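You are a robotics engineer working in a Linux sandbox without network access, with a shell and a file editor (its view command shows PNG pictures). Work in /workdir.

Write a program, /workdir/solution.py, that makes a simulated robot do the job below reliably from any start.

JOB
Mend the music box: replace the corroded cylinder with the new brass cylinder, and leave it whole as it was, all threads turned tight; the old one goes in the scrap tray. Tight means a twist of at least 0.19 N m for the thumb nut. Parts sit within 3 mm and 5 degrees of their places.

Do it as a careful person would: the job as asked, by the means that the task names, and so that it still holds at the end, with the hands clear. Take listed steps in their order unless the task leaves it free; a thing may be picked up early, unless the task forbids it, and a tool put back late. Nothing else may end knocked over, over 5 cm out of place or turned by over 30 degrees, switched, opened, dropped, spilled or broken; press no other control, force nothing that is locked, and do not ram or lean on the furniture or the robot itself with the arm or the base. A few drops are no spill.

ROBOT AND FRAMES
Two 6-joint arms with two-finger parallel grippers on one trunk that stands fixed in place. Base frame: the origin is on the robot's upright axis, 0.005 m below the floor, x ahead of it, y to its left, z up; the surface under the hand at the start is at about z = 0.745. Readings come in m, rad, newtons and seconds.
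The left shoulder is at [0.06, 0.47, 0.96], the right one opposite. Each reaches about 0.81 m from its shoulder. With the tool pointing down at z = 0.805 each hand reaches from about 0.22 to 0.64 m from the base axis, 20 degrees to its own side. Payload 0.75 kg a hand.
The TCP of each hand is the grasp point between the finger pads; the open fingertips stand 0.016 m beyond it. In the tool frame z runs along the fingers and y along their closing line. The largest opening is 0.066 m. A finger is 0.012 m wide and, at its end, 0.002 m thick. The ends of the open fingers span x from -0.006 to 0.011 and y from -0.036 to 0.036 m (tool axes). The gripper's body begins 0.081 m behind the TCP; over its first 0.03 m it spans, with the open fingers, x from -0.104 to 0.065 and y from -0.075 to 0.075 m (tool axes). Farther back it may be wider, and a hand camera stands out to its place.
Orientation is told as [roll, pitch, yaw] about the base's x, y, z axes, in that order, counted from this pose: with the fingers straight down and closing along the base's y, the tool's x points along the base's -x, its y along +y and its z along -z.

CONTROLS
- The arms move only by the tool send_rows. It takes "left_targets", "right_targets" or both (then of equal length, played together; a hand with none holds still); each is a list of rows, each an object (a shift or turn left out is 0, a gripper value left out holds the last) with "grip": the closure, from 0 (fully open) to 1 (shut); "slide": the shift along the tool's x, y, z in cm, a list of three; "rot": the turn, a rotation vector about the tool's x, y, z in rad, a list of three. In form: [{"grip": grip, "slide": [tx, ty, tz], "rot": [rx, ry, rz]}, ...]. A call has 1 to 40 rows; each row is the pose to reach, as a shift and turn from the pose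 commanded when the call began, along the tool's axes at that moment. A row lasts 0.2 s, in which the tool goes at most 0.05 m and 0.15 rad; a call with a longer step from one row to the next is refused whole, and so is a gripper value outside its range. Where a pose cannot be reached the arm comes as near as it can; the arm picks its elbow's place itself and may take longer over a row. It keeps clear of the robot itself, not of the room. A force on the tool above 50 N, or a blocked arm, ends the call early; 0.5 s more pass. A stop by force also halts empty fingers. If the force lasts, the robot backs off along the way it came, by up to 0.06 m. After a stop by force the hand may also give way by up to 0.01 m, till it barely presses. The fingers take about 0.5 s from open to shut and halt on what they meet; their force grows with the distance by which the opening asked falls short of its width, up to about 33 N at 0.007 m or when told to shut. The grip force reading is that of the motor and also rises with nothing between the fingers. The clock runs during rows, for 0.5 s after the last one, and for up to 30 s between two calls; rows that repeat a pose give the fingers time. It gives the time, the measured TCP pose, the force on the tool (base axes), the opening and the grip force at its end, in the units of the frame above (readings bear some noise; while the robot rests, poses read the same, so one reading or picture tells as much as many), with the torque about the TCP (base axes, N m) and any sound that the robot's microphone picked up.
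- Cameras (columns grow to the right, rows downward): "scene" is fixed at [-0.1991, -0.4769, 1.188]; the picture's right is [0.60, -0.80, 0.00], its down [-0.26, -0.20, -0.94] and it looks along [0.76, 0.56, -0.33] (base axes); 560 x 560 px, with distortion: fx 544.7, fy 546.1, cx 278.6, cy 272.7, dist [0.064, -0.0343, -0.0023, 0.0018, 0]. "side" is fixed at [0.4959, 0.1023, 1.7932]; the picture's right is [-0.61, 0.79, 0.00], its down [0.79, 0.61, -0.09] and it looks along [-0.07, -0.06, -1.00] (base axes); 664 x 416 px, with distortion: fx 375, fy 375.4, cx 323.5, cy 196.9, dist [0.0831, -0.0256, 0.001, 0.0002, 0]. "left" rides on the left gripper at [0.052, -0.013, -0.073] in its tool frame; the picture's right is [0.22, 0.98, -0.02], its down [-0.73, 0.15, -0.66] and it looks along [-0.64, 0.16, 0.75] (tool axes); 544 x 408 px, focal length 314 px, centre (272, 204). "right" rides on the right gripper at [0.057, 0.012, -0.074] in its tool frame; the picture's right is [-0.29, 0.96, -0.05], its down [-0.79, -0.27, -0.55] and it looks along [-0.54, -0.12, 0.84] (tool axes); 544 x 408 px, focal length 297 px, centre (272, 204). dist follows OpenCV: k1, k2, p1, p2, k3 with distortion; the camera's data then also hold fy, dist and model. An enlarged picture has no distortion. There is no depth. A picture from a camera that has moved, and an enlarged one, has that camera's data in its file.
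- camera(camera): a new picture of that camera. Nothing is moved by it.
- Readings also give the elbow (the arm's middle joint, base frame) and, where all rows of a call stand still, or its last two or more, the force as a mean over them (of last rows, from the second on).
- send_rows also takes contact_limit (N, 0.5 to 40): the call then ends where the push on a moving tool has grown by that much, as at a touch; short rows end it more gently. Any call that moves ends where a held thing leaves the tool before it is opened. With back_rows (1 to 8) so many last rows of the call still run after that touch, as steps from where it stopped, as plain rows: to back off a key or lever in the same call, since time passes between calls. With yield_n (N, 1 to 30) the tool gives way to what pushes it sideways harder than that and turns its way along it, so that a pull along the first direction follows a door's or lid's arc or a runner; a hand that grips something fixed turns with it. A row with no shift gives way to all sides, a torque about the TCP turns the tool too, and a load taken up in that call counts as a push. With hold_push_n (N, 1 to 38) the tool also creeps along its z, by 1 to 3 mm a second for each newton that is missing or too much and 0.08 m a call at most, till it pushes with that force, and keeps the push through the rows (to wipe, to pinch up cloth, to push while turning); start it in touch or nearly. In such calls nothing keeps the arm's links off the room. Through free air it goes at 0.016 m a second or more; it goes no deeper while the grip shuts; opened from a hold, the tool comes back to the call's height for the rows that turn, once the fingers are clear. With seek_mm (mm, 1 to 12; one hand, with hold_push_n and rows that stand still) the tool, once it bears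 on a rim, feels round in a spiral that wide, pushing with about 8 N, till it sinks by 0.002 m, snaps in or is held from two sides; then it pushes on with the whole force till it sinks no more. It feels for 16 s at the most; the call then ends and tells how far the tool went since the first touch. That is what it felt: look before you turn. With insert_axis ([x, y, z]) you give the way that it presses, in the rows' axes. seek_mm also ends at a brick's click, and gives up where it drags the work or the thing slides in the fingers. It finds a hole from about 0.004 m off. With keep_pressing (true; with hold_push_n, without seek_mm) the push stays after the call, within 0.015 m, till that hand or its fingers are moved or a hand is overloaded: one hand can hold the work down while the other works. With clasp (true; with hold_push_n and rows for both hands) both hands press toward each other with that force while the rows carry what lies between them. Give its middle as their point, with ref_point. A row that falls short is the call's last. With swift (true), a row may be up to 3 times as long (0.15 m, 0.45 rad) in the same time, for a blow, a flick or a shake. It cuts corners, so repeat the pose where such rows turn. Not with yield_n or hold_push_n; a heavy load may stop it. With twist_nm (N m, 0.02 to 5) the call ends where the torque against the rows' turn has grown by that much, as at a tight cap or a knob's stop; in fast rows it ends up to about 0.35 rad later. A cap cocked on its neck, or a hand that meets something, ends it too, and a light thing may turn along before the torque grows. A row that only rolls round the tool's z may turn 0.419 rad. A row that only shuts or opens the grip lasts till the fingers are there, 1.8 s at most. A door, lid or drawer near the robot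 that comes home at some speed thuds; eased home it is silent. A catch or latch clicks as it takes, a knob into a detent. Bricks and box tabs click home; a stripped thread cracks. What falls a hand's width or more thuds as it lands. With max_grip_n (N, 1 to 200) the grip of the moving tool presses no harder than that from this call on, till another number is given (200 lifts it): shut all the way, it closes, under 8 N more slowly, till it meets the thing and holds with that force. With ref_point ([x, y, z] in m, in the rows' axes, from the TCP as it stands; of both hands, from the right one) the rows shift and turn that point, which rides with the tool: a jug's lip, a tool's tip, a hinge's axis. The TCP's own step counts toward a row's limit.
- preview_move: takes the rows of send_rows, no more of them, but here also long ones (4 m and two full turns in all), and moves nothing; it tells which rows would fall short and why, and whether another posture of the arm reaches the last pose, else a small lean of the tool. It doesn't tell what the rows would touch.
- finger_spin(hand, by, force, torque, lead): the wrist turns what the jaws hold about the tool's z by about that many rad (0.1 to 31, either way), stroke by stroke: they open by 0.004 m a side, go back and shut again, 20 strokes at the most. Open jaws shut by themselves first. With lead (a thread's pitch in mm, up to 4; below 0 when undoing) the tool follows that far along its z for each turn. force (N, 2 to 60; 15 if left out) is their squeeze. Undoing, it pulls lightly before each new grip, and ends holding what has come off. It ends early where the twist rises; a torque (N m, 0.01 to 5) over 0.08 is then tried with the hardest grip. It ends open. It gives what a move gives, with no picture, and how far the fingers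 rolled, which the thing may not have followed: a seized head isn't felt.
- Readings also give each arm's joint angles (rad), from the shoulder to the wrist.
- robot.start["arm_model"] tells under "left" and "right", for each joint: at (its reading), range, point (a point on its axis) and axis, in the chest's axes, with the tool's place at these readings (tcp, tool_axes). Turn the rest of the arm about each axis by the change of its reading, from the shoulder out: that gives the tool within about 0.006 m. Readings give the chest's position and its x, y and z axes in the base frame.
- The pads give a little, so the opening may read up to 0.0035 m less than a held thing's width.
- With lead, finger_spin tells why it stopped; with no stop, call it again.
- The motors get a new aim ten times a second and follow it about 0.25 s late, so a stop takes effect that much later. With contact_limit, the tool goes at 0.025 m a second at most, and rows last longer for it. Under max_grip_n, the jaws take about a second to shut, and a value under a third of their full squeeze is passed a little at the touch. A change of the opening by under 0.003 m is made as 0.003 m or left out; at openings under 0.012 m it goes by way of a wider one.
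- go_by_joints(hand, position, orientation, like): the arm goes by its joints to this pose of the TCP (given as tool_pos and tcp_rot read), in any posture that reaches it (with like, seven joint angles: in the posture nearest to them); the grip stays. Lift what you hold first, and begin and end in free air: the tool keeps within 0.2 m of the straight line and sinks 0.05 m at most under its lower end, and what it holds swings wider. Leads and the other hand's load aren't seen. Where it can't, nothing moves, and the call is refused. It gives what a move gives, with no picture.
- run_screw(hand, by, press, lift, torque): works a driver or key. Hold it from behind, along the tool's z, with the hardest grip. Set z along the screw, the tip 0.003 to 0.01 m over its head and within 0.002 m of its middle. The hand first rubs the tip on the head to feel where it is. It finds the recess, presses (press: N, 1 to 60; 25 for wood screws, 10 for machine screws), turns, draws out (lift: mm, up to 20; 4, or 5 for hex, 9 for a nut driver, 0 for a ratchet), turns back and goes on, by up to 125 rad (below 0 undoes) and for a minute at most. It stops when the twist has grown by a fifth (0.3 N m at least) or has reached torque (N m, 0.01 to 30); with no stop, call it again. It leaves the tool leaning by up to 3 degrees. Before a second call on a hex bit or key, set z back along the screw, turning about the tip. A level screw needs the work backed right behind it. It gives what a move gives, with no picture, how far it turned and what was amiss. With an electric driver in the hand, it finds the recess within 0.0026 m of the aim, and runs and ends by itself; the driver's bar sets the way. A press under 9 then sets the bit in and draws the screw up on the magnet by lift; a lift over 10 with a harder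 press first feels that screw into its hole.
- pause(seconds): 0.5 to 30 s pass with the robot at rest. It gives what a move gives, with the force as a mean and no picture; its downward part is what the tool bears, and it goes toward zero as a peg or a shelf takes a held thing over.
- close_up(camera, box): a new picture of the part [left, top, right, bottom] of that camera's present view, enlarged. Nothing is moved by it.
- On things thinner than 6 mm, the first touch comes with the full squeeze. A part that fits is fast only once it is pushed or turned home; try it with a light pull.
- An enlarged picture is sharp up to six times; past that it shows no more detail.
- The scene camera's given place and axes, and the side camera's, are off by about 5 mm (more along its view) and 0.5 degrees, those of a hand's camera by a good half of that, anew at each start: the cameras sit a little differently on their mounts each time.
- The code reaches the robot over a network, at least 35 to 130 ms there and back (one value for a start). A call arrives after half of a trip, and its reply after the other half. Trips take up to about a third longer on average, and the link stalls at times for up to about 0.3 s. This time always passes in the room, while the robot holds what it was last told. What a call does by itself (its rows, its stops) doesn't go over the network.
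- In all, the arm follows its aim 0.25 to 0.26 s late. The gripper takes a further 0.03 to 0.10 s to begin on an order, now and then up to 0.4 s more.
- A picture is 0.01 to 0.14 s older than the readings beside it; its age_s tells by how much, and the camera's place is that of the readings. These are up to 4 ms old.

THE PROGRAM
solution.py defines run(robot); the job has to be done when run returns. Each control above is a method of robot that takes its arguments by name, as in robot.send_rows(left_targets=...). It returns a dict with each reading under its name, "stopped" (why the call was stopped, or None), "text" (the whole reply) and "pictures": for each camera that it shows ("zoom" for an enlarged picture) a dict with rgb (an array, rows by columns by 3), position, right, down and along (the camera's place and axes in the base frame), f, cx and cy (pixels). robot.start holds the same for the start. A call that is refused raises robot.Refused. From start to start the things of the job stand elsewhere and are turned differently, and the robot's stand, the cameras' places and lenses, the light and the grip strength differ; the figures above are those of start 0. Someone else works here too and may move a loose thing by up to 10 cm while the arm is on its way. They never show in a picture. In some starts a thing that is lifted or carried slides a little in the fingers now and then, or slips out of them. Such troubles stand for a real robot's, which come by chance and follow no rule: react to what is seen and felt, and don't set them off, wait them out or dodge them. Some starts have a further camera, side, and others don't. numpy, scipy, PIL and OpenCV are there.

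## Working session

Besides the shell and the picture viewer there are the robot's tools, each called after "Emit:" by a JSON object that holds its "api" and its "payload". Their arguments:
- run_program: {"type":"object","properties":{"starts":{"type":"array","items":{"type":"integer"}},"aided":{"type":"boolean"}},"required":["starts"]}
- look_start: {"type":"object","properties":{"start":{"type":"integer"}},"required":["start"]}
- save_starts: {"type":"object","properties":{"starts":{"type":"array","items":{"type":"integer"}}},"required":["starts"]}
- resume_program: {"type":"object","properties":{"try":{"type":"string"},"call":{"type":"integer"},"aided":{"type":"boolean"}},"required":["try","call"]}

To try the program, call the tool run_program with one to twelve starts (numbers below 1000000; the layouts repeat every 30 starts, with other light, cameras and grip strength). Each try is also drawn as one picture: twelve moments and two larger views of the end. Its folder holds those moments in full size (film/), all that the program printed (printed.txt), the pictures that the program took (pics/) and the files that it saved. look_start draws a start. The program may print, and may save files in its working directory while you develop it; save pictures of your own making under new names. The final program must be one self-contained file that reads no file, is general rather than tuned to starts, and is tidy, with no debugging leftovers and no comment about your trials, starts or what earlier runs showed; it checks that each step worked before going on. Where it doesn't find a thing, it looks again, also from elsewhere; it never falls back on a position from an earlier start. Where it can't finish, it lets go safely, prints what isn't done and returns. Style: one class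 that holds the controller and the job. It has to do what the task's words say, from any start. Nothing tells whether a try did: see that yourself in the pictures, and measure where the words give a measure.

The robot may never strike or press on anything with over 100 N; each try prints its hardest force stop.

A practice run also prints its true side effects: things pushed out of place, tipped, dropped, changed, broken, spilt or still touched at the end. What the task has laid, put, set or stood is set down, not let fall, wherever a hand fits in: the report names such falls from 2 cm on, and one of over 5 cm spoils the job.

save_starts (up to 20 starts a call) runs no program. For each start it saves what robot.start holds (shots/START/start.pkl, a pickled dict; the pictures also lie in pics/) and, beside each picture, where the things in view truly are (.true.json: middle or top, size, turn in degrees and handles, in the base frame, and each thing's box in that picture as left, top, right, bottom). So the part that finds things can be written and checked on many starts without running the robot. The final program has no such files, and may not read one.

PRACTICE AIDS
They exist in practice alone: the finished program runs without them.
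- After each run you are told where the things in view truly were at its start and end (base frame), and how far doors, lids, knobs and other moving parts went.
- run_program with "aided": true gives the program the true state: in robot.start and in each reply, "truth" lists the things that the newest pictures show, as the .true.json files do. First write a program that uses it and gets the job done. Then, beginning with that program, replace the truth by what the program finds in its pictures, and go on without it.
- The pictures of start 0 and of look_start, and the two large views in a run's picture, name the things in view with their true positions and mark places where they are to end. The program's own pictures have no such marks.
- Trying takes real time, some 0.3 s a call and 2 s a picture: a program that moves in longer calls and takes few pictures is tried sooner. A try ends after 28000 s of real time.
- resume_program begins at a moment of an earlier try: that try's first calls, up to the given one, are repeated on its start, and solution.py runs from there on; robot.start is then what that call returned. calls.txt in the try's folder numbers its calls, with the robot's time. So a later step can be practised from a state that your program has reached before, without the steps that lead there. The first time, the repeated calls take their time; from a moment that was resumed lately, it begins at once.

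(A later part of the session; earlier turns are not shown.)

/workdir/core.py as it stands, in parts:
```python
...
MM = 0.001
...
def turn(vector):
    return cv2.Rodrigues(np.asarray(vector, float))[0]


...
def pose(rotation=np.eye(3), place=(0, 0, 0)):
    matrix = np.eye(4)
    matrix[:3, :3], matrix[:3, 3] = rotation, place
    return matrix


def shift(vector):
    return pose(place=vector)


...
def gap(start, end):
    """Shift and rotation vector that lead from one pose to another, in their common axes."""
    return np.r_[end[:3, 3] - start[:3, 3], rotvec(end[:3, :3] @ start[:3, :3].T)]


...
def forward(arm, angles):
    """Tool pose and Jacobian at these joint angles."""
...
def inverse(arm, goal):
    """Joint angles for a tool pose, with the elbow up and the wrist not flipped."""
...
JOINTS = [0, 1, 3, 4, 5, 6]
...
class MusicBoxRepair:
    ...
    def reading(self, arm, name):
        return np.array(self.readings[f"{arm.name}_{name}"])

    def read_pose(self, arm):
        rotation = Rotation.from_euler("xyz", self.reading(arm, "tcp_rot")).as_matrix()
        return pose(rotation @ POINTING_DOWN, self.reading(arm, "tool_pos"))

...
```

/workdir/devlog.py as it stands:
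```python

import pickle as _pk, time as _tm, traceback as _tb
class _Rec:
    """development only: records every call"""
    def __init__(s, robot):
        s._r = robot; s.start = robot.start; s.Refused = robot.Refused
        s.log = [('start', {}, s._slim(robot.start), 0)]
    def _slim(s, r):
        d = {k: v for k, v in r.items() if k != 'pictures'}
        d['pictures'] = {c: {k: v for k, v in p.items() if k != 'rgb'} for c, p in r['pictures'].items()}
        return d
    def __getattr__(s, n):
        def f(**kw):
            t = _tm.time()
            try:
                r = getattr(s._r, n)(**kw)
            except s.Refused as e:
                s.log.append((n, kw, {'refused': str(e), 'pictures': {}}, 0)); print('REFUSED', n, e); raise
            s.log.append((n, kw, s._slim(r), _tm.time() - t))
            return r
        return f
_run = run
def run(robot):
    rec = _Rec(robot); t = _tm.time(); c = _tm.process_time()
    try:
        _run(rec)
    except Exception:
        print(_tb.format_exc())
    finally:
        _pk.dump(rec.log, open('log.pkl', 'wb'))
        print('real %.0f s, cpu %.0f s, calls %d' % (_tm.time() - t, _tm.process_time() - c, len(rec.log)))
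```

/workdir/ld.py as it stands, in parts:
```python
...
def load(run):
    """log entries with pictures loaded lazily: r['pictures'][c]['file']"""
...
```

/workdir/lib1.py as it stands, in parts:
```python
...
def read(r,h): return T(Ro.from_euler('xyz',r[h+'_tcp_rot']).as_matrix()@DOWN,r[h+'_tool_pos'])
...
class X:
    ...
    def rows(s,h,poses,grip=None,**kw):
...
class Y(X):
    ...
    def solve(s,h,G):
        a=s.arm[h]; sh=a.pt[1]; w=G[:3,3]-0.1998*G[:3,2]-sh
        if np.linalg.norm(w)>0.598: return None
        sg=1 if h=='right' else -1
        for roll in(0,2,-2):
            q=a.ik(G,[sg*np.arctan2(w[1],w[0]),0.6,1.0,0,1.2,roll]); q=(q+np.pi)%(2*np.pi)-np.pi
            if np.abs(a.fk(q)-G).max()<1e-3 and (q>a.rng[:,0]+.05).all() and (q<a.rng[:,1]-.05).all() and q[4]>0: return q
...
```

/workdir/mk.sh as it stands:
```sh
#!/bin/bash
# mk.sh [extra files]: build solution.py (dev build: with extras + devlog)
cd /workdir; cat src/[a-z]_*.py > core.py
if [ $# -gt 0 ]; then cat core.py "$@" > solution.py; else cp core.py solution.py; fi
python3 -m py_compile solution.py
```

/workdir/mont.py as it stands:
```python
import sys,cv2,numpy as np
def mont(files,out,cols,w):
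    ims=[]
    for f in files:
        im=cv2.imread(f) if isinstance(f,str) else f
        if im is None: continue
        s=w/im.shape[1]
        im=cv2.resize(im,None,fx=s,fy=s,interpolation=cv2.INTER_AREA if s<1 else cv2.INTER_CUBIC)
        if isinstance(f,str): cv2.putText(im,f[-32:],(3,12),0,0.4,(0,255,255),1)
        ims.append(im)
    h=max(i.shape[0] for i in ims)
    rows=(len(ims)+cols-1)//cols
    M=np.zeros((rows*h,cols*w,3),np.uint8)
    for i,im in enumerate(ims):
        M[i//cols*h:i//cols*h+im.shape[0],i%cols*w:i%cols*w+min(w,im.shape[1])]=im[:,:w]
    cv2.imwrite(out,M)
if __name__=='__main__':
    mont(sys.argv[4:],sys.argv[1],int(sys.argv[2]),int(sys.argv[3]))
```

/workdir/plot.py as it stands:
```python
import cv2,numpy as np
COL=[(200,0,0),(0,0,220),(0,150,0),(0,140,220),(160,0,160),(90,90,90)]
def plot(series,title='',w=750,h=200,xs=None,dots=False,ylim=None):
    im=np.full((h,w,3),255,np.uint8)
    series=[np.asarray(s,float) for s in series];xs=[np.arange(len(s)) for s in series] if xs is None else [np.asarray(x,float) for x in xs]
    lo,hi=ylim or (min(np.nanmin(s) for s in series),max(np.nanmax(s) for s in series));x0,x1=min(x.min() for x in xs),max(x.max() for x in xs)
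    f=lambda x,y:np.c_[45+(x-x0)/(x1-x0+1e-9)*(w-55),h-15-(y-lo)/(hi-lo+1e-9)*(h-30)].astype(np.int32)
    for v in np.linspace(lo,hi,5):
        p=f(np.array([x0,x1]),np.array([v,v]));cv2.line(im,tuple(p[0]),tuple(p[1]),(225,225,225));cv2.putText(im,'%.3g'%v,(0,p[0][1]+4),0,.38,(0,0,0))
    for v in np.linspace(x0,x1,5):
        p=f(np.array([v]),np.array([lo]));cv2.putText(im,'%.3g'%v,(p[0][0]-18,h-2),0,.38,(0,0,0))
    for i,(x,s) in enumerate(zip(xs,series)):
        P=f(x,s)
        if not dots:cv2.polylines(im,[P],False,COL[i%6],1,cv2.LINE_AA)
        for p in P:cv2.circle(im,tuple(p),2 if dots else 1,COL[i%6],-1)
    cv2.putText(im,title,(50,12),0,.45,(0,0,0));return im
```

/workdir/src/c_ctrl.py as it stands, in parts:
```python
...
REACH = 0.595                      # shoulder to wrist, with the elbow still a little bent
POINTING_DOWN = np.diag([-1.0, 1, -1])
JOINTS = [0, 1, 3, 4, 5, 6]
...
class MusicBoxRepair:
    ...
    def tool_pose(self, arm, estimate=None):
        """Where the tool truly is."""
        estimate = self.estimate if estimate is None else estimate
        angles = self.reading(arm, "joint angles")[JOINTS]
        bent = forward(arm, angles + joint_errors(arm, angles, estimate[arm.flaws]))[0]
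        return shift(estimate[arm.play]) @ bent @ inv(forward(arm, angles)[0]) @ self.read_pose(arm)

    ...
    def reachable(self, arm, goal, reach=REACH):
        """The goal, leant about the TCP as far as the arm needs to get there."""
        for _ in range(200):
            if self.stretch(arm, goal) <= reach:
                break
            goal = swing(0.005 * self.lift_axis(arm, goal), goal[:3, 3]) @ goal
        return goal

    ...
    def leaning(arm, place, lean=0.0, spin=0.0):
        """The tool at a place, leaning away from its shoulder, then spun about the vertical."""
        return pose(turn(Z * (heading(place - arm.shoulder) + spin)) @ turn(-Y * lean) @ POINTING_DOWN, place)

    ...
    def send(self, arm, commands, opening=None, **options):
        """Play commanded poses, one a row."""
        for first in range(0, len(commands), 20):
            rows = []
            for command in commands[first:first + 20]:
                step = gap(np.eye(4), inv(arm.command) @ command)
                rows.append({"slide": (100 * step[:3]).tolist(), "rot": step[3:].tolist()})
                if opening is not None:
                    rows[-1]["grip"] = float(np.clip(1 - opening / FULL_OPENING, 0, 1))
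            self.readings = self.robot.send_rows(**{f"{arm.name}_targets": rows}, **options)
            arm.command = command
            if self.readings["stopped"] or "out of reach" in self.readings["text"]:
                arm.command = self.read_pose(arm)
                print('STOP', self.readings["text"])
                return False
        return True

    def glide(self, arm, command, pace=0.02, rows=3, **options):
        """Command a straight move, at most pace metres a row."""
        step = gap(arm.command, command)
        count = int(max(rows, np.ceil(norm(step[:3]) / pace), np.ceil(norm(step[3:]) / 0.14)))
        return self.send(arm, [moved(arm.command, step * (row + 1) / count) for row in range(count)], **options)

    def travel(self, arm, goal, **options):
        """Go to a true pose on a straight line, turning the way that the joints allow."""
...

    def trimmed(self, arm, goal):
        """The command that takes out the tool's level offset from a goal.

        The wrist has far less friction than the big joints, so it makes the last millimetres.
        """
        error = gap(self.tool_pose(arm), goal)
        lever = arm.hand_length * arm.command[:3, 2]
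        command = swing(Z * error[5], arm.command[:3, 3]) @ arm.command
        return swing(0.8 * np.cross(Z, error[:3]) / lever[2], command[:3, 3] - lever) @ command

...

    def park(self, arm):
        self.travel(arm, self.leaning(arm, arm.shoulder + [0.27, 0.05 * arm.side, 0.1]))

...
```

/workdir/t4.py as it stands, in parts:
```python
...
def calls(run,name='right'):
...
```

```bash
cd /workdir; export OMP_NUM_THREADS=1 OPENBLAS_NUM_THREADS=1
cat > tc.py <<'E'
"""tc.py run arm from to : per-call command/reading table"""
from core import *
import pickle,sys
np.set_printoptions(precision=1,suppress=True,linewidth=200,sign=' ',floatmode='fixed')
F=lambda v,f='%5.1f':' '.join(f%x for x in v)
L=pickle.load(open(f'runs/{sys.argv[1]}/log.pkl','rb'));name=sys.argv[2]
j=MusicBoxRepair(SimpleNamespace(start=L[0][2]));a=getattr(j,name);p0=None
for i,(n,kw,r,t) in enumerate(L):
    if name+'_tool_pos' not in r: continue
    j.readings=r;rows=kw.get(name+'_targets') or [];w={}
    if rows:
        w=rows[-1];a.command=a.command@pose(turn(w.get('rot',[0,0,0])),np.array(w.get('slide',[0,0,0]))/100)
        if r['stopped'] or 'out of reach' in r['text']:a.command=j.read_pose(a)
    if int(sys.argv[3])<=i<int(sys.argv[4]):
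        P=j.read_pose(a);p0=P[:3,3] if p0 is None else p0
        q=j.reading(a,'joint angles')[JOINTS]
        print('%3d %2d rz%5.2f w%4.1f'%(i,len(rows),w.get('rot',[0]*3)[2],r[name+'_gripper_width']*1e3),'pos',F((P[:3,3]-p0)*1e3),'cmd',F((a.command[:3,3]-p0)*1e3),'lag',F((inverse(a,a.command)-q)*1e3,'%3.0f'),'f',F(r[name+'_contact_force']),'tz%5.2f'%r[name+'_wrist_torque'][2],r['stopped'] or '')
E
python3 tc.py 006_start1 right 14 58; echo;python3 tc.py 006_start3 right 18 52; grep "nut in\|music" runs/006_start3/printed.txt | head -14
```

```text
 15 20 rz 1.94 w44.9 pos   0.0   0.0   0.0 cmd   0.5   0.9  -0.3 lag   2   4  -6  -1   2   1 f  -5.3  -4.6   0.1 tz-0.04 
 16  6 rz 0.30 w44.9 pos   3.9   2.3  -1.4 cmd   3.8   3.7  -1.9 lag   1   5  -7   1   4   0 f  -4.7  -3.7   1.0 tz-0.02 
 17  3 rz-0.00 w44.9 pos   4.6   4.0  -7.5 cmd   3.7   4.9 -10.0 lag   1   4   2   7  -7  -4 f  -3.6  -3.1   1.3 tz 0.02 
 18  3 rz-0.00 w44.9 pos   6.3   5.1 -12.5 cmd   2.9   4.8 -18.0 lag   1   8   8   8  -5  -6 f   0.5   0.0   4.4 tz 0.04 
 19  3 rz-0.00 w44.9 pos   4.3   5.1 -19.8 cmd   0.8   3.8 -25.6 lag   1   7  11   4  -7  -3 f  -0.6   0.6   3.3 tz-0.08 
 21  3 rz-0.00 w44.9 pos   2.7   3.5 -29.2 cmd  -0.1   2.2 -33.5 lag   1   5   8   1  -3   1 f   0.2   1.7   3.5 tz-0.09 
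 22  3 rz 0.00 w44.9 pos   3.5   3.5 -36.8 cmd   0.4   2.0 -41.4 lag   1   4  13  -1  -8   6 f   0.6   1.0   2.7 tz-0.04 
 23  3 rz 0.00 w44.9 pos   3.1   3.4 -41.8 cmd   0.2   1.8 -46.6 lag   1   6  11   1  -7   2 f   0.7   0.2   2.7 tz 0.01 
 26  1 rz-0.00 w26.5 pos   3.3   3.5 -42.0 cmd   0.2   1.8 -46.6 lag   1   4  11   1  -7   2 f  -0.9  -0.9   3.8 tz-0.06 
 27  3 rz-0.01 w26.5 pos   3.3   3.4 -42.0 cmd   0.2   1.8 -46.6 lag   1   4  11   1  -7 -10 f   1.5   1.5   6.6 tz-0.07 
 28  3 rz-0.01 w26.5 pos   3.3   3.4 -42.0 cmd   0.2   1.8 -46.6 lag   1   4  11   3  -6 -15 f   2.3   1.6   5.9 tz-0.10 
 29  3 rz-0.01 w26.5 pos   3.3   3.4 -42.0 cmd   0.2   1.8 -46.6 lag   0   4  11   3  -6 -12 f   3.0   2.6   7.8 tz-0.12 
 30  3 rz-0.01 w26.5 pos   3.3   3.4 -42.0 cmd   0.2   1.8 -46.6 lag   0   4  11   3  -6 -13 f   3.2   2.1   8.3 tz-0.10 
 31  3 rz-0.01 w26.5 pos   3.3   3.4 -42.0 cmd   0.2   1.8 -46.6 lag   0   4  11   5  -6 -11 f   2.6   2.4   7.9 tz-0.11 
 32  3 rz-0.01 w26.5 pos   3.4   3.4 -42.0 cmd   0.2   1.8 -46.6 lag   0   4  11   5  -6 -14 f   2.1   2.0   6.9 tz-0.08 
 33  3 rz-0.01 w26.5 pos   3.4   3.4 -42.0 cmd   0.2   1.8 -46.6 lag   0   4  11   5  -6 -11 f   2.4   2.0   8.6 tz-0.10 
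 34  3 rz-0.01 w26.5 pos   3.4   3.4 -42.1 cmd   0.2   1.8 -46.6 lag   0   6  11   5  -4  -5 f   3.1   1.7  10.4 tz 0.00 
 35  3 rz-0.01 w26.5 pos   3.4   3.4 -42.0 cmd   0.2   1.8 -46.6 lag   0   6  11   5  -6  -7 f  -2.8  -3.5   6.8 tz-0.03 
 36  3 rz-0.01 w26.5 pos   3.4   3.4 -42.0 cmd   0.2   1.8 -46.6 lag   0   6  11   5  -4 -10 f   2.4   2.7   7.4 tz-0.05 
 37 20 rz-2.75 w26.5 pos   3.2   3.7 -41.8 cmd   0.2   1.8 -46.1 lag   0   5  11   5  -5  -5 f   0.9   1.1   8.8 tz 0.01 
 38  2 rz-0.27 w26.5 pos   3.2   3.7 -41.9 cmd   0.2   1.8 -46.1 lag   0   5  11   5  -5  -6 f   0.6   1.0   8.1 tz 0.00 
 39  1 rz-0.00 w38.4 pos   2.8   2.8 -42.4 cmd   0.2   1.8 -46.1 lag   0   5   7   6  -5  -4 f   2.0   1.4   2.8 tz 0.01 
 40  8 rz 3.14 w38.4 pos   1.7   1.5 -45.3 cmd   0.2   1.8 -46.1 lag   1  -1   6   3  -6   7 f  -5.9  -4.6   0.7 tz 0.03 
 43  3 rz 0.00 w38.4 pos   2.4   2.9 -45.4 cmd   1.7   3.2 -46.2 lag   1  -1   6   2  -8   2 f  -2.4  -1.9   1.3 tz 0.01 
 44  3 rz-0.00 w38.4 pos   4.0   2.8 -45.3 cmd   2.6   3.4 -46.2 lag   1  -1   6   4  -6  -4 f   2.0   0.4   1.0 tz-0.05 
 45  3 rz-0.01 w38.4 pos   3.9   3.1 -45.3 cmd   2.3   3.8 -46.2 lag   1  -1   6   6  -6  -5 f   0.3   0.5   0.5 tz 0.00 
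 46  1 rz-0.00 w26.2 pos   3.8   3.1 -45.4 cmd   2.3   3.8 -46.2 lag   1  -1   6   6  -6  -5 f   1.8   0.9   1.4 tz 0.02 
 47 20 rz-2.73 w26.2 pos   3.7   4.3 -45.3 cmd   2.3   3.8 -45.8 lag  -2  -2   6   6  -6 -10 f  -1.8  -1.6   6.8 tz-0.08 
 48  3 rz-0.41 w26.2 pos   3.4   4.2 -45.3 cmd   2.3   3.8 -45.7 lag  -2  -2   6   6  -6 -10 f  -3.5  -2.2   5.0 tz-0.02 
 49  1 rz-0.00 w38.2 pos   3.3   4.3 -45.3 cmd   2.3   3.8 -45.7 lag  -2  -2   7   6  -6   2 f  -1.6  -1.6   1.0 tz 0.04 
 50  8 rz 3.14 w38.2 pos   2.9   2.5 -45.6 cmd   2.3   3.8 -45.7 lag   1  -2   4   2  -6   5 f  -1.5  -2.0   1.3 tz 0.02 
 53  1 rz-0.00 w26.2 pos   4.2   3.3 -46.0 cmd   2.3   3.8 -45.7 lag   1  -2   4   6   1  -2 f   1.1   1.9  -0.6 tz-0.03 
 54 20 rz-2.73 w26.2 pos   3.7   4.2 -45.6 cmd   2.3   3.8 -45.3 lag   0  -3   5   2  -2  -6 f   0.7  -0.3   2.3 tz-0.01 
 55  3 rz-0.41 w26.2 pos   3.6   4.2 -45.5 cmd   2.3   3.8 -45.2 lag   0  -3   5   4  -1  -5 f  -0.7  -0.2   1.5 tz-0.01 
 56  1 rz-0.00 w38.2 pos   4.0   3.8 -45.3 cmd   2.3   3.8 -45.2 lag   0  -3   5   7  -1  -7 f   2.0   0.2  -0.8 tz 0.02 
 57  8 rz 3.14 w38.2 pos   3.2   2.8 -45.7 cmd   2.3   3.8 -45.2 lag   1  -3   3   4  -4   7 f  -3.1  -2.1   0.1 tz 0.06 

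 18  3 rz-0.00 w45.1 pos   0.0   0.0   0.0 cmd  -0.2  -0.6  -3.7 lag   1   4   6  -3  -7  -2 f  -6.7  -6.4   1.2 tz 0.01 
 20  3 rz-0.00 w45.1 pos   2.4   0.6  -5.7 cmd   0.5  -1.1 -11.7 lag   1   7  10  -3  -4  -0 f   1.1   1.6   3.3 tz-0.06 
 21  3 rz 0.00 w45.1 pos   0.9  -1.0 -15.4 cmd  -0.7  -2.0 -19.6 lag   1   1  11  -2 -10   0 f  -4.8  -4.8   1.2 tz 0.01 
 22  3 rz 0.00 w45.1 pos   1.8   0.1 -17.2 cmd  -0.7  -1.6 -23.1 lag   1   6  12  -0  -5   1 f   1.4   1.9   3.1 tz 0.02 
 23  3 rz 0.00 w45.1 pos   1.4  -0.4 -19.0 cmd  -1.4  -2.1 -24.7 lag   1   6   7   1   1   3 f   0.7   1.0   3.3 tz 0.03 
 26  1 rz-0.00 w22.7 pos   1.2  -0.7 -19.6 cmd  -1.4  -2.1 -24.7 lag   1   6   5   1   1   3 f  -2.9  -4.3   4.3 tz 0.02 
 27  3 rz-0.01 w22.7 pos   1.2  -0.7 -19.6 cmd  -1.4  -2.1 -24.7 lag   1   6   5  -1   1  -3 f  -3.1  -3.4   4.7 tz 0.00 
 28  3 rz-0.01 w22.7 pos   1.2  -0.7 -19.6 cmd  -1.4  -2.1 -24.7 lag   1   6   5  -1   1  -3 f  -2.8  -2.7   4.4 tz 0.02 
 29  3 rz-0.01 w22.7 pos   1.2  -0.7 -19.6 cmd  -1.4  -2.1 -24.7 lag   1   6   5  -1   1  -6 f  -3.5  -4.4   4.8 tz-0.01 
 30  3 rz-0.01 w22.7 pos   1.2  -0.8 -19.6 cmd  -1.4  -2.1 -24.7 lag   1   6   5  -1   1  -3 f   4.0   3.3   5.5 tz-0.04 
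 31  3 rz-0.01 w22.7 pos   1.2  -0.7 -19.6 cmd  -1.4  -2.1 -24.7 lag   1   6   5  -2   1  -4 f  -1.0  -0.1   4.6 tz-0.06 
 32  3 rz-0.01 w22.7 pos   1.1  -0.7 -19.6 cmd  -1.4  -2.1 -24.7 lag   1   6   5  -1   1  -8 f  -7.1  -7.8   1.1 tz-0.06 
 33  3 rz-0.01 w22.7 pos   1.1  -0.7 -19.6 cmd  -1.4  -2.1 -24.7 lag   1   6   5  -1   1  -6 f  -2.0  -2.4   4.0 tz-0.01 
 34  3 rz-0.01 w22.7 pos   1.1  -0.7 -19.6 cmd  -1.4  -2.1 -24.7 lag   1   6   5  -1   1  -9 f  -6.9  -7.7   2.7 tz-0.05 
 35  3 rz-0.01 w22.7 pos   1.1  -0.7 -19.6 cmd  -1.4  -2.1 -24.7 lag   1   6   5  -1   1  -5 f  -2.5  -3.3   3.2 tz-0.01 
 36  3 rz-0.01 w22.7 pos   1.1  -0.7 -19.6 cmd  -1.4  -2.1 -24.7 lag   1   6   5  -1   1  -5 f  -2.4  -2.8   4.0 tz-0.04 
 37 20 rz-2.75 w22.4 pos   2.0  -1.5 -19.3 cmd  -1.4  -2.1 -24.2 lag   1   4  11   3  -7  -8 f  -2.7  -2.1   3.1 tz-0.05 
 38  2 rz-0.27 w22.4 pos   2.1  -1.4 -19.3 cmd  -1.4  -2.1 -24.2 lag   1   3  11   5  -5  -7 f   2.2   2.3   7.1 tz 0.00 
 39  1 rz-0.00 w37.4 pos   1.1  -1.9 -20.8 cmd  -1.4  -2.1 -24.2 lag   1   3   6   3  -3  -2 f  -1.0  -1.2   2.2 tz 0.01 
 40  8 rz 3.14 w37.4 pos   1.2  -3.4 -23.8 cmd  -1.4  -2.1 -24.2 lag   5  -2   4  -1  -3  14 f  -4.6  -5.6   0.9 tz 0.01 
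 43  3 rz 0.01 w37.4 pos   0.2  -1.3 -23.5 cmd  -1.1   0.1 -24.3 lag   3  -1   6  -2  -9   6 f  -4.2  -4.6   0.4 tz 0.04 
 44  3 rz-0.00 w37.4 pos   0.2  -0.4 -23.5 cmd  -0.0   0.5 -24.3 lag   3  -1   6  -4 -10   4 f  -4.4  -5.9   1.5 tz-0.04 
 45  3 rz-0.00 w37.4 pos   0.8   0.3 -23.5 cmd   1.0   0.3 -24.3 lag   3  -2   6  -9 -10   1 f  -3.6  -4.2   0.3 tz-0.02 
 46  3 rz-0.00 w37.4 pos   2.2  -0.6 -23.3 cmd   1.6  -0.5 -24.2 lag   1  -2   6  -5  -5  -2 f   2.3   1.7   1.9 tz-0.06 
 47  3 rz-0.00 w37.4 pos   2.2  -0.6 -23.3 cmd   1.1  -0.6 -24.2 lag   1  -2   6  -4  -3  -3 f   4.2   4.0   1.7 tz-0.04 
 48  3 rz-0.00 w37.4 pos   2.3  -0.6 -23.5 cmd   0.6  -0.6 -24.2 lag   1  -2   6  -2  -1  -4 f   3.6   4.1   1.5 tz-0.04 
 49  3 rz-0.00 w37.4 pos   2.0  -0.9 -24.3 cmd   0.0  -0.7 -24.2 lag   3  -2   4  -0   3  -3 f   4.4   4.2   1.2 tz-0.01 
 50  1 rz-0.00 w22.4 pos   1.9  -1.0 -24.3 cmd   0.0  -0.7 -24.2 lag   1  -2   4  -0   1   1 f   0.5  -0.9   2.6 tz 0.05 
 51 20 rz-2.73 w22.4 pos   1.5  -0.4 -23.9 cmd   0.0  -0.7 -23.8 lag   1  -5  11  -0  -7  -9 f  -7.3  -8.2   0.9 tz-0.01 
  nut in box [-0.21 -0.1   0.89]
  nut in box [0.01 0.03 0.65]
[('music', [0.412, -0.003, 0.777], -97.0, 0), ('thumb', [0.445, 0.059, 0.814], -97.0, 0), ('thumb', [0.429, -0.072, 0.815], -116.0, 0)]
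  nut in box [0.14 0.08 1.02]
[('music', [0.412, -0.003, 0.777], -97.0, 0), ('thumb', [0.445, 0.06, 0.814], -97.0, 0), ('thumb', [0.429, -0.072, 0.815], 63.0, 0)]
  nut in box [0.   0.17 1.35]
[('music', [0.413, -0.002, 0.777], -97.0, 0), ('thumb', [0.446, 0.061, 0.814], -97.0, 0), ('thumb', [0.43, -0.071, 0.816], -118.0, 0)]
  nut in box [ 1.35 -0.23  1.84]
[('music', [0.469, -0.002, 0.777], -141.0, 0), ('thumb', [0.537, 0.02, 0.814], -141.0, 0), ('thumb', [0.434, -0.064, 0.816], 17.0, 0)]
  nut in box [ 0.84 -1.2   5.04]
[('music', [0.489, -0.026, 0.777], -136.0, 0), ('thumb', [0.554, 0.001, 0.814], -136.0, 0), ('thumb', [0.458, -0.091, 0.817], -162.0, 0)]
  nut in box [ 3.67 -1.11  4.91]
[('music', [0.491, -0.022, 0.777], -137.0, 0), ('thumb', [0.557, 0.005, 0.814], -137.0, 0), ('thumb', [0.46, -0.086, 0.817], -74.0, 0)]
  nut in box [ 4.43 -2.02  5.51]
```

```bash
cd /workdir; export OMP_NUM_THREADS=1 OPENBLAS_NUM_THREADS=1
cat > t6.py <<'E'
from t4 import *
import glob
F=lambda v,f='%5.1f':' '.join(f%x for x in v)
for run in sys.argv[1:]:
  for name in('left','right'):
    c,q,tau,qr=calls(run,name);q=(q+qr)/2
    dq=np.diff(q,axis=0);lag=(c-q)[1:]*1e3;o=''
    for k in range(6):
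        for s in(1,-1):
            m=(s*dq[:,k]>.004)&(abs(lag[:,k])<60)
            o+=' %5.1f~%3.1f'%(np.median(lag[m,k]),np.median(abs(lag[m,k]-np.median(lag[m,k])))) if m.sum()>3 else ' '*10
        o+='|'
    if o.strip(' |'):print(run[-9:],name[0],o)
E
python3 t6.py $(ls runs | grep "00[346]")
```

```text
03_start0 l    0.0~4.4  -3.5~4.0|  -5.5~4.4  -7.8~7.5|   1.0~11.6  11.9~5.5| -11.6~11.4  -0.2~0.8|  -1.9~7.6  -0.5~2.0|  12.0~9.0   4.9~4.3|
03_start0 r   -2.2~2.5  -3.4~2.9|   3.5~3.6 -15.5~10.4|  10.3~2.5  -1.5~6.1|  -5.3~7.6   0.6~2.0|  -1.5~5.2  -4.6~2.7|  -1.0~2.2  -3.6~3.8|
04_start0 l   -0.3~1.5   0.9~2.2|   5.3~3.3 -18.5~4.2|   5.1~2.6  -2.3~5.1|  -6.3~7.5  -4.7~5.6|  -0.4~4.8  -5.5~3.0|   5.8~1.6  -2.5~2.7|
04_start0 r    2.0~0.3  -0.4~1.5|   5.0~1.3 -20.4~2.7|   7.0~2.9  -4.1~2.6| -14.1~3.4  -2.6~5.8|  -1.6~4.8  -6.1~3.8|   4.9~2.4  -2.3~2.7|
04_start3 l    1.4~0.8  -0.0~3.0|   4.7~2.6 -17.5~5.2|   9.0~6.3  -3.3~3.9|             2.0~1.1|  -1.2~4.5  -5.4~3.3|   4.5~3.9  -2.8~4.8|
04_start3 r    1.8~3.1  -3.7~2.3|   7.1~4.3 -18.6~6.0|   6.8~5.7  -4.5~7.0|  -4.7~5.1          |   1.2~3.3  -8.3~4.2|   3.0~1.9  -4.4~2.1|
04_start8 l    1.3~1.9  -0.1~2.1|   4.6~4.8 -19.3~5.1|   7.5~3.7  -5.3~7.7|  -8.6~5.8  -6.0~7.3|   1.7~4.3  -3.6~4.2|   7.3~1.5  -1.9~4.0|
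04_start8 r    3.0~1.1  -0.5~1.2|   4.2~3.0 -18.2~4.6|   4.6~4.3  -0.8~7.5|  -5.9~5.4   3.7~0.8|   0.4~3.5  -5.6~5.8|   3.6~2.3  -1.7~2.8|
06_start1 r    5.4~4.3   3.3~9.6|   4.8~1.0 -22.4~0.6|   8.1~3.7  -0.3~5.0|   3.8~3.1   5.9~1.8|  -3.2~2.6  -3.6~3.0|   2.6~3.0  -7.0~3.8|
06_start3 r   -1.0~6.4   3.6~6.3|   3.7~3.8 -31.2~2.3|   7.1~3.0   9.3~3.8|  -0.1~3.2  -5.6~3.5|  -6.4~2.6  -4.0~3.1|   6.6~2.6  -4.1~2.9|
06_start5 r   -3.0~3.2          |   4.9~1.9 -17.3~2.0|   6.6~2.5  -2.7~2.2|  -1.8~1.3   2.0~1.3|  -3.2~2.9  -5.6~2.2|   7.3~4.0  -5.8~4.6|
```

```bash
cd /workdir; python3 - <<'E'
s=open('devlog.py').read()
s=s.replace('''    try:
        _run(rec)
    except Exception:
        print(_tb.format_exc())
    finally:''','''    import io, contextlib
    buf = io.StringIO()
    try:
        with contextlib.redirect_stdout(buf):
            _run(rec)
    except Exception:
        buf.write(_tb.format_exc()); print(_tb.format_exc()[-500:])
    finally:
        open('out.txt', 'w').write(buf.getvalue())
        print('\\n'.join(l for l in buf.getvalue().split('\\n') if l.startswith(('!', 'Not done', 'Trouble')))[-900:])''')
open('devlog.py','w').write(s)
s=open('src/c_ctrl.py').read()
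s=s.replace("""print('STOP', self.readings["text"])""","""print('STOP', self.readings["stopped"], [l for l in self.readings["text"].split('\\n') if 'reach' in l])  # DBG""")
a=s.index("    def trimmed(self");b=s.index("    def park(self")
s=s[:a]+'''    def nudge(self, arm, error, rows=3):
        """Take out a small error of the tool's pose, mostly with the wrist, which sticks least.

        Each joint's aim keeps the lead that it has built up against friction while the joint
        is to go on that way, and drops it otherwise, so that the arm does not creep afterwards.
        """
        angles = inverse(arm, self.read_pose(arm))
        slope = forward(arm, angles)[1] / POSE_PLAY[:, None]
        lack = np.linalg.solve(slope.T @ slope + np.diag(JOINT_EASE ** -2), slope.T @ (error / POSE_PLAY))
        lead = inverse(arm, arm.command) - angles - REST_LEAD
        lead = np.where(lack > 0, np.maximum(lead, 0), np.minimum(lead, -LIFT_LEAD)) * np.minimum(abs(lack) / 0.0015, 1)
        command = forward(arm, angles + REST_LEAD + np.clip(lead, -0.04, 0.04) + lack)[0]
        self.glide(arm, self.reachable(arm, command, FULL_STRETCH), rows=rows)

    def settle(self, arm, goal, tolerance=0.7 * MM, stride=0.008):
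        """Close in on a nearby goal, going up or down by a stride at most at a time."""
        for n in range(20):
            error = gap(self.tool_pose(arm), goal)
            print('      ', (error[:3] / MM).round(2), np.degrees(error[3:]).round(2), self.reading(arm, 'contact_force'))  # DBG
            if norm(error / [1, 1, 2, 25, 25, 12]) < tolerance:
                break
            error[2] = np.clip(error[2], -stride, stride)
            self.nudge(arm, GAIN * error, ROWS)
        self.nudge(arm, np.zeros(6), rows=1)
        error = gap(self.tool_pose(arm), goal)  # DBG
        print('   settle', n, (error[:3] / MM).round(2), np.degrees(error[3:]).round(2))  # DBG
        return n

    def height(self, arm):
        return self.tool_pose(arm)[2, 3]

'''+s[b:]
s=s.replace("0.602)","FULL_STRETCH)").replace('''POINTING_DOWN =''','''FULL_STRETCH = 0.602
POSE_PLAY = np.array([0.3 * MM] * 3 + [0.004, 0.004, 0.002])
JOINT_EASE = np.array([0.008, 0.008, 0.008, 0.03, 0.03, 0.03])
REST_LEAD = np.array([0, -0.003, 0.003, 0, -0.003, 0])
LIFT_LEAD = np.array([0, 0.01, 0, 0, 0, 0])
POINTING_DOWN =''',1)
open('src/c_ctrl.py','w').write(s)
E
cat > e5.py <<'E'

np.set_printoptions(precision=4,suppress=True,linewidth=200)
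def run(robot):
    global GAIN,ROWS
    j=MusicBoxRepair(robot);j.park(j.left);a=j.right
    mode=int(round([t for t in robot.start['truth'] if t['name']=='music box'][0]['yaw']))
    r,l={-105:(.42,0),-97:(.575,0),-150:(.66,.52)}[mode]
    G=j.leaning(a,a.shoulder+[r*.97,r*.243,-.085],l,0)
    for GAIN,ROWS in((1,3),(.8,3),(.8,2),(.8,5)):
        rng=np.random.default_rng(0);N=[];E=[];D=[];t=j.readings['t']
        for i in range(4):
            j.travel(a,shift(np.r_[rng.normal(size=2)*.02,.04])@G);j.travel(a,shift(Z*.02)@G)
            for g in(G,shift(rng.normal(size=3)*.0015)@G,shift(Z*.015)@G,G):
                print('goal');N.append(j.settle(a,g));E.append(gap(j.tool_pose(a),g))
            if l==0:
                c=a.command;j.send(a,[c@pose(turn(Z*.4*k)) for k in(1,2,3,4,3,2,1,0)]);D.append(gap(j.tool_pose(a),g))
        rms=lambda E:(np.sqrt(np.mean(np.square(E),0))*1e3).round(1) if E else 0
        print('!',GAIN,ROWS,np.reshape(N,(4,4)).mean(0),max(N),rms(E),rms(D),round(j.readings['t']-t))
E
./mk.sh e5.py devlog.py
```

```text
(no output)
```

Emit:
{"api": "run_program", "payload": {"starts": [1,3,5], "aided": true}}

```text
start 1: the program ran to its end; ended at 712 s after 548 calls; force stops 0; side effects: none; picture: runs/007_start1/film.png
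truly, at the start (base frame, m): music box middle [0.39, -0.132, 0.777], turned -105.0 degrees; brass cylinder middle [0.33, -0.38, 0.766], turned -94.0 degrees; bearing bridge middle [0.408, -0.137, 0.815], turned -105.0 degrees; thumb nut middle [0.436, -0.068, 0.819], turned 46.0 degrees; thumb nut middle [0.397, -0.211, 0.819], turned -23.0 degrees; corroded cylinder middle [0.39, -0.132, 0.8], turned -105.0 degrees; scrap top [0.402, 0.121, 0.734], turned -107.0 degrees; scrap tray middle [0.402, 0.121, 0.744], turned -107.0 degrees; cylinder holder middle [0.33, -0.38, 0.751], turned -94.0 degrees; music box leaflet middle [0.674, -0.068, 0.863], turned -87.0 degrees
truly, at the end (base frame, m): music box middle [0.39, -0.132, 0.777], turned -105.0 degrees; brass cylinder middle [0.33, -0.38, 0.766], turned -94.0 degrees; bearing bridge middle [0.408, -0.137, 0.815], turned -105.0 degrees; thumb nut middle [0.436, -0.068, 0.819], turned 46.0 degrees; thumb nut middle [0.397, -0.211, 0.819], turned -23.0 degrees; corroded cylinder middle [0.39, -0.132, 0.8], turned -105.0 degrees; scrap top [0.402, 0.121, 0.734], turned -107.0 degrees; cylinder holder middle [0.33, -0.38, 0.751], turned -94.0 degrees; music box leaflet middle [0.674, -0.068, 0.863], turned -87.0 degrees
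! 1 3 [5.75 7.5  9.   4.75] 14 [0.5 0.2 0.4 1.9 2.9 2.7] [0.8 0.7 0.5 2.2 4.  7.8] 170
! 0.8 3 [ 6.5   5.75 10.    6.25] 19 [0.5 0.4 0.7 1.7 3.4 2.1] [0.4 1.5 0.5 2.7 3.3 9.1] 178
! 0.8 2 [6.5  7.75 5.   5.5 ] 14 [0.5 0.5 0.3 1.9 1.7 2.2] [ 0.7  1.8  0.3  3.4  2.6 10.3] 139
! 0.8 5 [6.5  4.25 8.75 8.25] 19 [0.5 0.5 0.4 2.5 3.  1.6] [1.2 2.2 0.6 3.4 5.  5.4] 220
real 366 s, cpu 4 s, calls 549

start 3: the program ran to its end; ended at 1317 s after 1023 calls; force stops 0; side effects: none; picture: runs/007_start3/film.png
truly, at the start (base frame, m): music box middle [0.412, -0.003, 0.777], turned -97.0 degrees; brass cylinder middle [0.4, -0.248, 0.767], turned 91.0 degrees; bearing bridge middle [0.429, -0.006, 0.81], turned -97.0 degrees; thumb nut middle [0.445, 0.059, 0.814], turned -97.0 degrees; thumb nut middle [0.429, -0.072, 0.815], turned -116.0 degrees; corroded cylinder middle [0.412, -0.003, 0.797], turned -97.0 degrees; scrap top [0.433, 0.304, 0.739], turned -81.0 degrees; cylinder holder middle [0.4, -0.248, 0.753], turned -89.0 degrees; scrap tray middle [0.433, 0.304, 0.749], turned -81.0 degrees
truly, at the end (base frame, m): music box middle [0.412, -0.003, 0.777], turned -97.0 degrees; brass cylinder middle [0.4, -0.248, 0.767], turned 91.0 degrees; bearing bridge middle [0.429, -0.006, 0.81], turned -97.0 degrees; thumb nut middle [0.445, 0.059, 0.814], turned -97.0 degrees; thumb nut middle [0.429, -0.072, 0.815], turned -116.0 degrees; corroded cylinder middle [0.412, -0.003, 0.797], turned -97.0 degrees; scrap top [0.433, 0.304, 0.739], turned -81.0 degrees; cylinder holder middle [0.4, -0.248, 0.753], turned -89.0 degrees; scrap tray middle [0.433, 0.304, 0.749], turned -81.0 degrees; lantern switch middle [0.456, -0.65, 0.604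], turned to -0.0 degrees (shut 0.0, open 24.0)
truly, parts that move: lantern switch turns from 0 (shut) to 24 (open) degrees: -0 at the start, -0 to -0 on the way, -0 at the end
! 1 3 [15.5  13.75 14.75 14.75] 19 [ 1.3  2.   1.7 11.5  6.6  2.4] [1.3 1.6 2.8 9.4 6.4 8.9] 338
! 0.8 3 [18.    9.75 17.   12.5 ] 19 [ 1.4  2.3  3.8 12.7  4.3  2.6] [ 1.4  2.6  3.5 13.6  4.6 11.6] 326
! 0.8 2 [12.75  9.25 13.75 16.5 ] 19 [ 1.2  2.3  3.2 11.8  4.5  2.2] [ 2.4  3.   4.8 13.8  9.4 13.1] 256
! 0.8 5 [18.   10.25 14.25 10.5 ] 19 [0.9 2.1 2.6 9.8 4.8 2.9] [ 1.3  1.8  4.   7.5  8.3 13.7] 393
real 674 s, cpu 6 s, calls 1024

start 5: the program ran to its end; ended at 1008 s after 787 calls; force stops 0; side effects: none; picture: runs/007_start5/film.png
truly, at the start (base frame, m): music box middle [0.408, -0.18, 0.779], turned -150.0 degrees; brass cylinder middle [0.396, -0.471, 0.768], turned -108.0 degrees; bearing bridge middle [0.418, -0.196, 0.815], turned -150.0 degrees; thumb nut middle [0.484, -0.167, 0.821], turned 62.0 degrees; thumb nut middle [0.36, -0.24, 0.821], turned 67.0 degrees; corroded cylinder middle [0.408, -0.18, 0.801], turned -150.0 degrees; scrap top [0.53, 0.084, 0.738], turned -89.0 degrees; scrap tray middle [0.53, 0.084, 0.748], turned -89.0 degrees; cylinder holder middle [0.396, -0.471, 0.754], turned -108.0 degrees
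truly, at the end (base frame, m): music box middle [0.408, -0.18, 0.779], turned -150.0 degrees; brass cylinder middle [0.396, -0.471, 0.768], turned -108.0 degrees; bearing bridge middle [0.418, -0.196, 0.815], turned -150.0 degrees; thumb nut middle [0.484, -0.167, 0.821], turned 62.0 degrees; thumb nut middle [0.36, -0.24, 0.821], turned 67.0 degrees; corroded cylinder middle [0.408, -0.18, 0.801], turned -150.0 degrees; scrap top [0.53, 0.084, 0.738], turned -89.0 degrees; music box leaflet middle [0.819, -0.246, 0.867], turned -104.0 degrees; cylinder holder middle [0.396, -0.471, 0.754], turned -108.0 degrees
! 1 3 [18.25 10.5   8.75 11.  ] 19 [1.  0.8 2.2 4.3 8.6 2.2] 0 280
! 0.8 3 [12.25  8.25 11.25  6.75] 19 [0.6 0.7 2.7 3.9 7.9 1.9] 0 222
! 0.8 2 [12.5  10.75  6.75 13.5 ] 19 [0.8 0.5 2.1 4.5 8.4 3. ] 0 213
! 0.8 5 [ 9.   10.75  6.5  12.75] 19 [0.7 0.7 1.5 5.7 9.5 1.8] 0 286
real 516 s, cpu 5 s, calls 788
```

```bash
cd /workdir; export OMP_NUM_THREADS=1 OPENBLAS_NUM_THREADS=1; sed -n '/goal/,$p' runs/007_start3/out.txt | sed -n '280,325p' | cut -c1-90; cat > t7.py <<'E'
from t4 import *
c,q,tau,qr=[x[int(sys.argv[2]):int(sys.argv[3])] for x in calls(sys.argv[1])]
cv2.imwrite('v/a.png',np.vstack([plot([1e3*(c[:,k]-qr[0,k]),1e3*(qr[:,k]-qr[0,k]),1e3*(q[:,k]-qr[0,k])],f'joint {k} cmd(blue) encoder(red) from pose (green) mrad',1200,170) for k in range(5)]))
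E
python3 t7.py 007_start3 265 345
```

```text
       [ 0.05 -0.98  0.9 ] [-0.56  0.1   0.08] [3.1 0.6 1.8]
       [ 1.75  0.33 -0.8 ] [-0.07 -0.43  0.08] [-9.7 -2.9 -0.7]
       [ 1.05  0.42 -0.7 ] [-0.04 -0.31  0.08] [-8.6 -3.1  0.7]
   settle 19 [-0.95 -0.87  0.2 ] [-0.49  0.29  0.14]
! 1 3 [15.5  13.75 14.75 14.75] 19 [ 1.3  2.   1.7 11.5  6.6  2.4] [1.3 1.6 2.8 9.4 6.4 8.
goal
       [  1.25  -0.07 -16.9 ] [-0.47 -0.71  0.37] [10.5  3.   1.4]
       [ -0.15  -0.98 -12.6 ] [-0.25 -0.18  0.14] [4.1 2.  2.8]
       [ 0.75  0.22 -4.6 ] [ 0.28 -0.64 -0.15] [-16.   -4.1  -1.5]
       [ 0.65 -2.17 -0.8 ] [-0.42 -0.7  -0.03] [-14.2  -2.9  -1.1]
       [-0.55 -1.68  1.2 ] [-0.35 -0.26 -0.14] [12.6  3.9  1. ]
       [-0.05 -0.88  1.5 ] [-0.12 -0.44 -0.14] [6.8 1.6 0.3]
       [2.15 1.52 8.1 ] [ 0.5  -0.82  0.25] [21.7  5.  -1.5]
       [ 0.45 -2.18  3.9 ] [-0.54 -0.43  0.37] [14.2  3.2 -2.3]
       [-0.45 -1.37 -0.3 ] [-0.22  0.18 -0.03] [20.3  5.1  0. ]
       [1.25 0.23 2.5 ] [ 0.06 -0.22 -0.15] [9.9 1.9 2.4]
       [ 1.85 -1.27  2.7 ] [-0.32 -0.38 -0.03] [-1.3 -0.9 -2.4]
       [-0.35 -1.68  2.3 ] [-0.46  0.18 -0.03] [-2.7 -0.6 -3.8]
       [-0.25 -1.67  2.2 ] [-0.46  0.18 -0.03] [15.5  3.8 -0.5]
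       [1.45 0.22 1.4 ] [ 0.07 -0.28 -0.15] [ 4.3  1.5 -4.7]
       [-1.05 -1.78 -0.4 ] [-0.42  0.49  0.14] [ 6.   1.4 -0.1]
       [-0.55 -1.67 -0.4 ] [-0.49  0.29  0.2 ] [6.5 1.7 2. ]
       [ 0.15 -0.57  1.4 ] [-0.21  0.13  0.08] [8.  2.7 1.2]
       [ 0.95 -0.17  1.7 ] [-0.21 -0.11  0.08] [ 3.9  1.5 -0.3]
       [ 1.55  0.23 -0.1 ] [-0.15 -0.33  0.08] [-4.1 -0.2 -1.3]
       [-1.15  1.32 -0.2 ] [0.29 0.49 0.09] [6.9 1.4 0.6]
   settle 19 [-0.55 -3.17  0.7 ] [-1.01  0.28  0.14]
goal
       [ 0.41 -3.02 -0.1 ] [-1.01  0.28  0.14] [8.1 2.5 3. ]
       [ 0.31 -1.32  0.1 ] [-0.49  0.29  0.08] [1.2 0.  1.1]
       [1.81 0.08 2.5 ] [-0.08 -0.14  0.08] [-3.7 -0.7 -0.9]
       [ 1.11  0.58 -0.1 ] [-0.03  0.11  0.08] [-5.9 -2.2  0.5]
       [-0.59 -1.32 -2.8 ] [-0.42  0.49  0.08] [-14.6  -3.8  -0.3]
       [-0.79 -1.22 -1.8 ] [-0.56  0.57  0.02] [5.5 0.2 2.7]
       [ 0.81 -0.92 -1.4 ] [-0.43  0.07  0.08] [-2.7 -1.2  0.9]
       [-0.19  0.48  1.9 ] [0.06 0.25 0.08] [-14.2  -3.3  -1.2]
       [ 0.21 -2.42 -1.  ] [-0.72  0.06  0.2 ] [7.3 3.  1. ]
       [ 1.11 -0.82  1.7 ] [-0.39 -0.1   0.08] [8.4 2.6 1.7]
       [ 2.01 -0.02  2.7 ] [-0.07 -0.43  0.03] [-9.1 -2.4 -1.5]
       [-0.99  0.88 -0.2 ] [0.21 0.35 0.08] [-5.5 -1.5 -1.8]
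       [ 0.51 -0.92  1.6 ] [-0.39 -0.1   0.08] [-10.9  -3.3  -0.8]
       [-0.59 -0.92 -1.5 ] [-0.35  0.21  0.08] [ 2.5  0.1 -0.3]
       [-0.19 -0.12  1.  ] [-0.17  0.19  0.08] [7.7 1.3 1.5]
   settle 14 [ 0.51 -2.02  3.7 ] [-0.74  0.11  0.2 ]
goal
       [-0.45 -2.17 19.5 ] [-0.74  0.11  0.2 ] [8.9 2.3 1.6]
```

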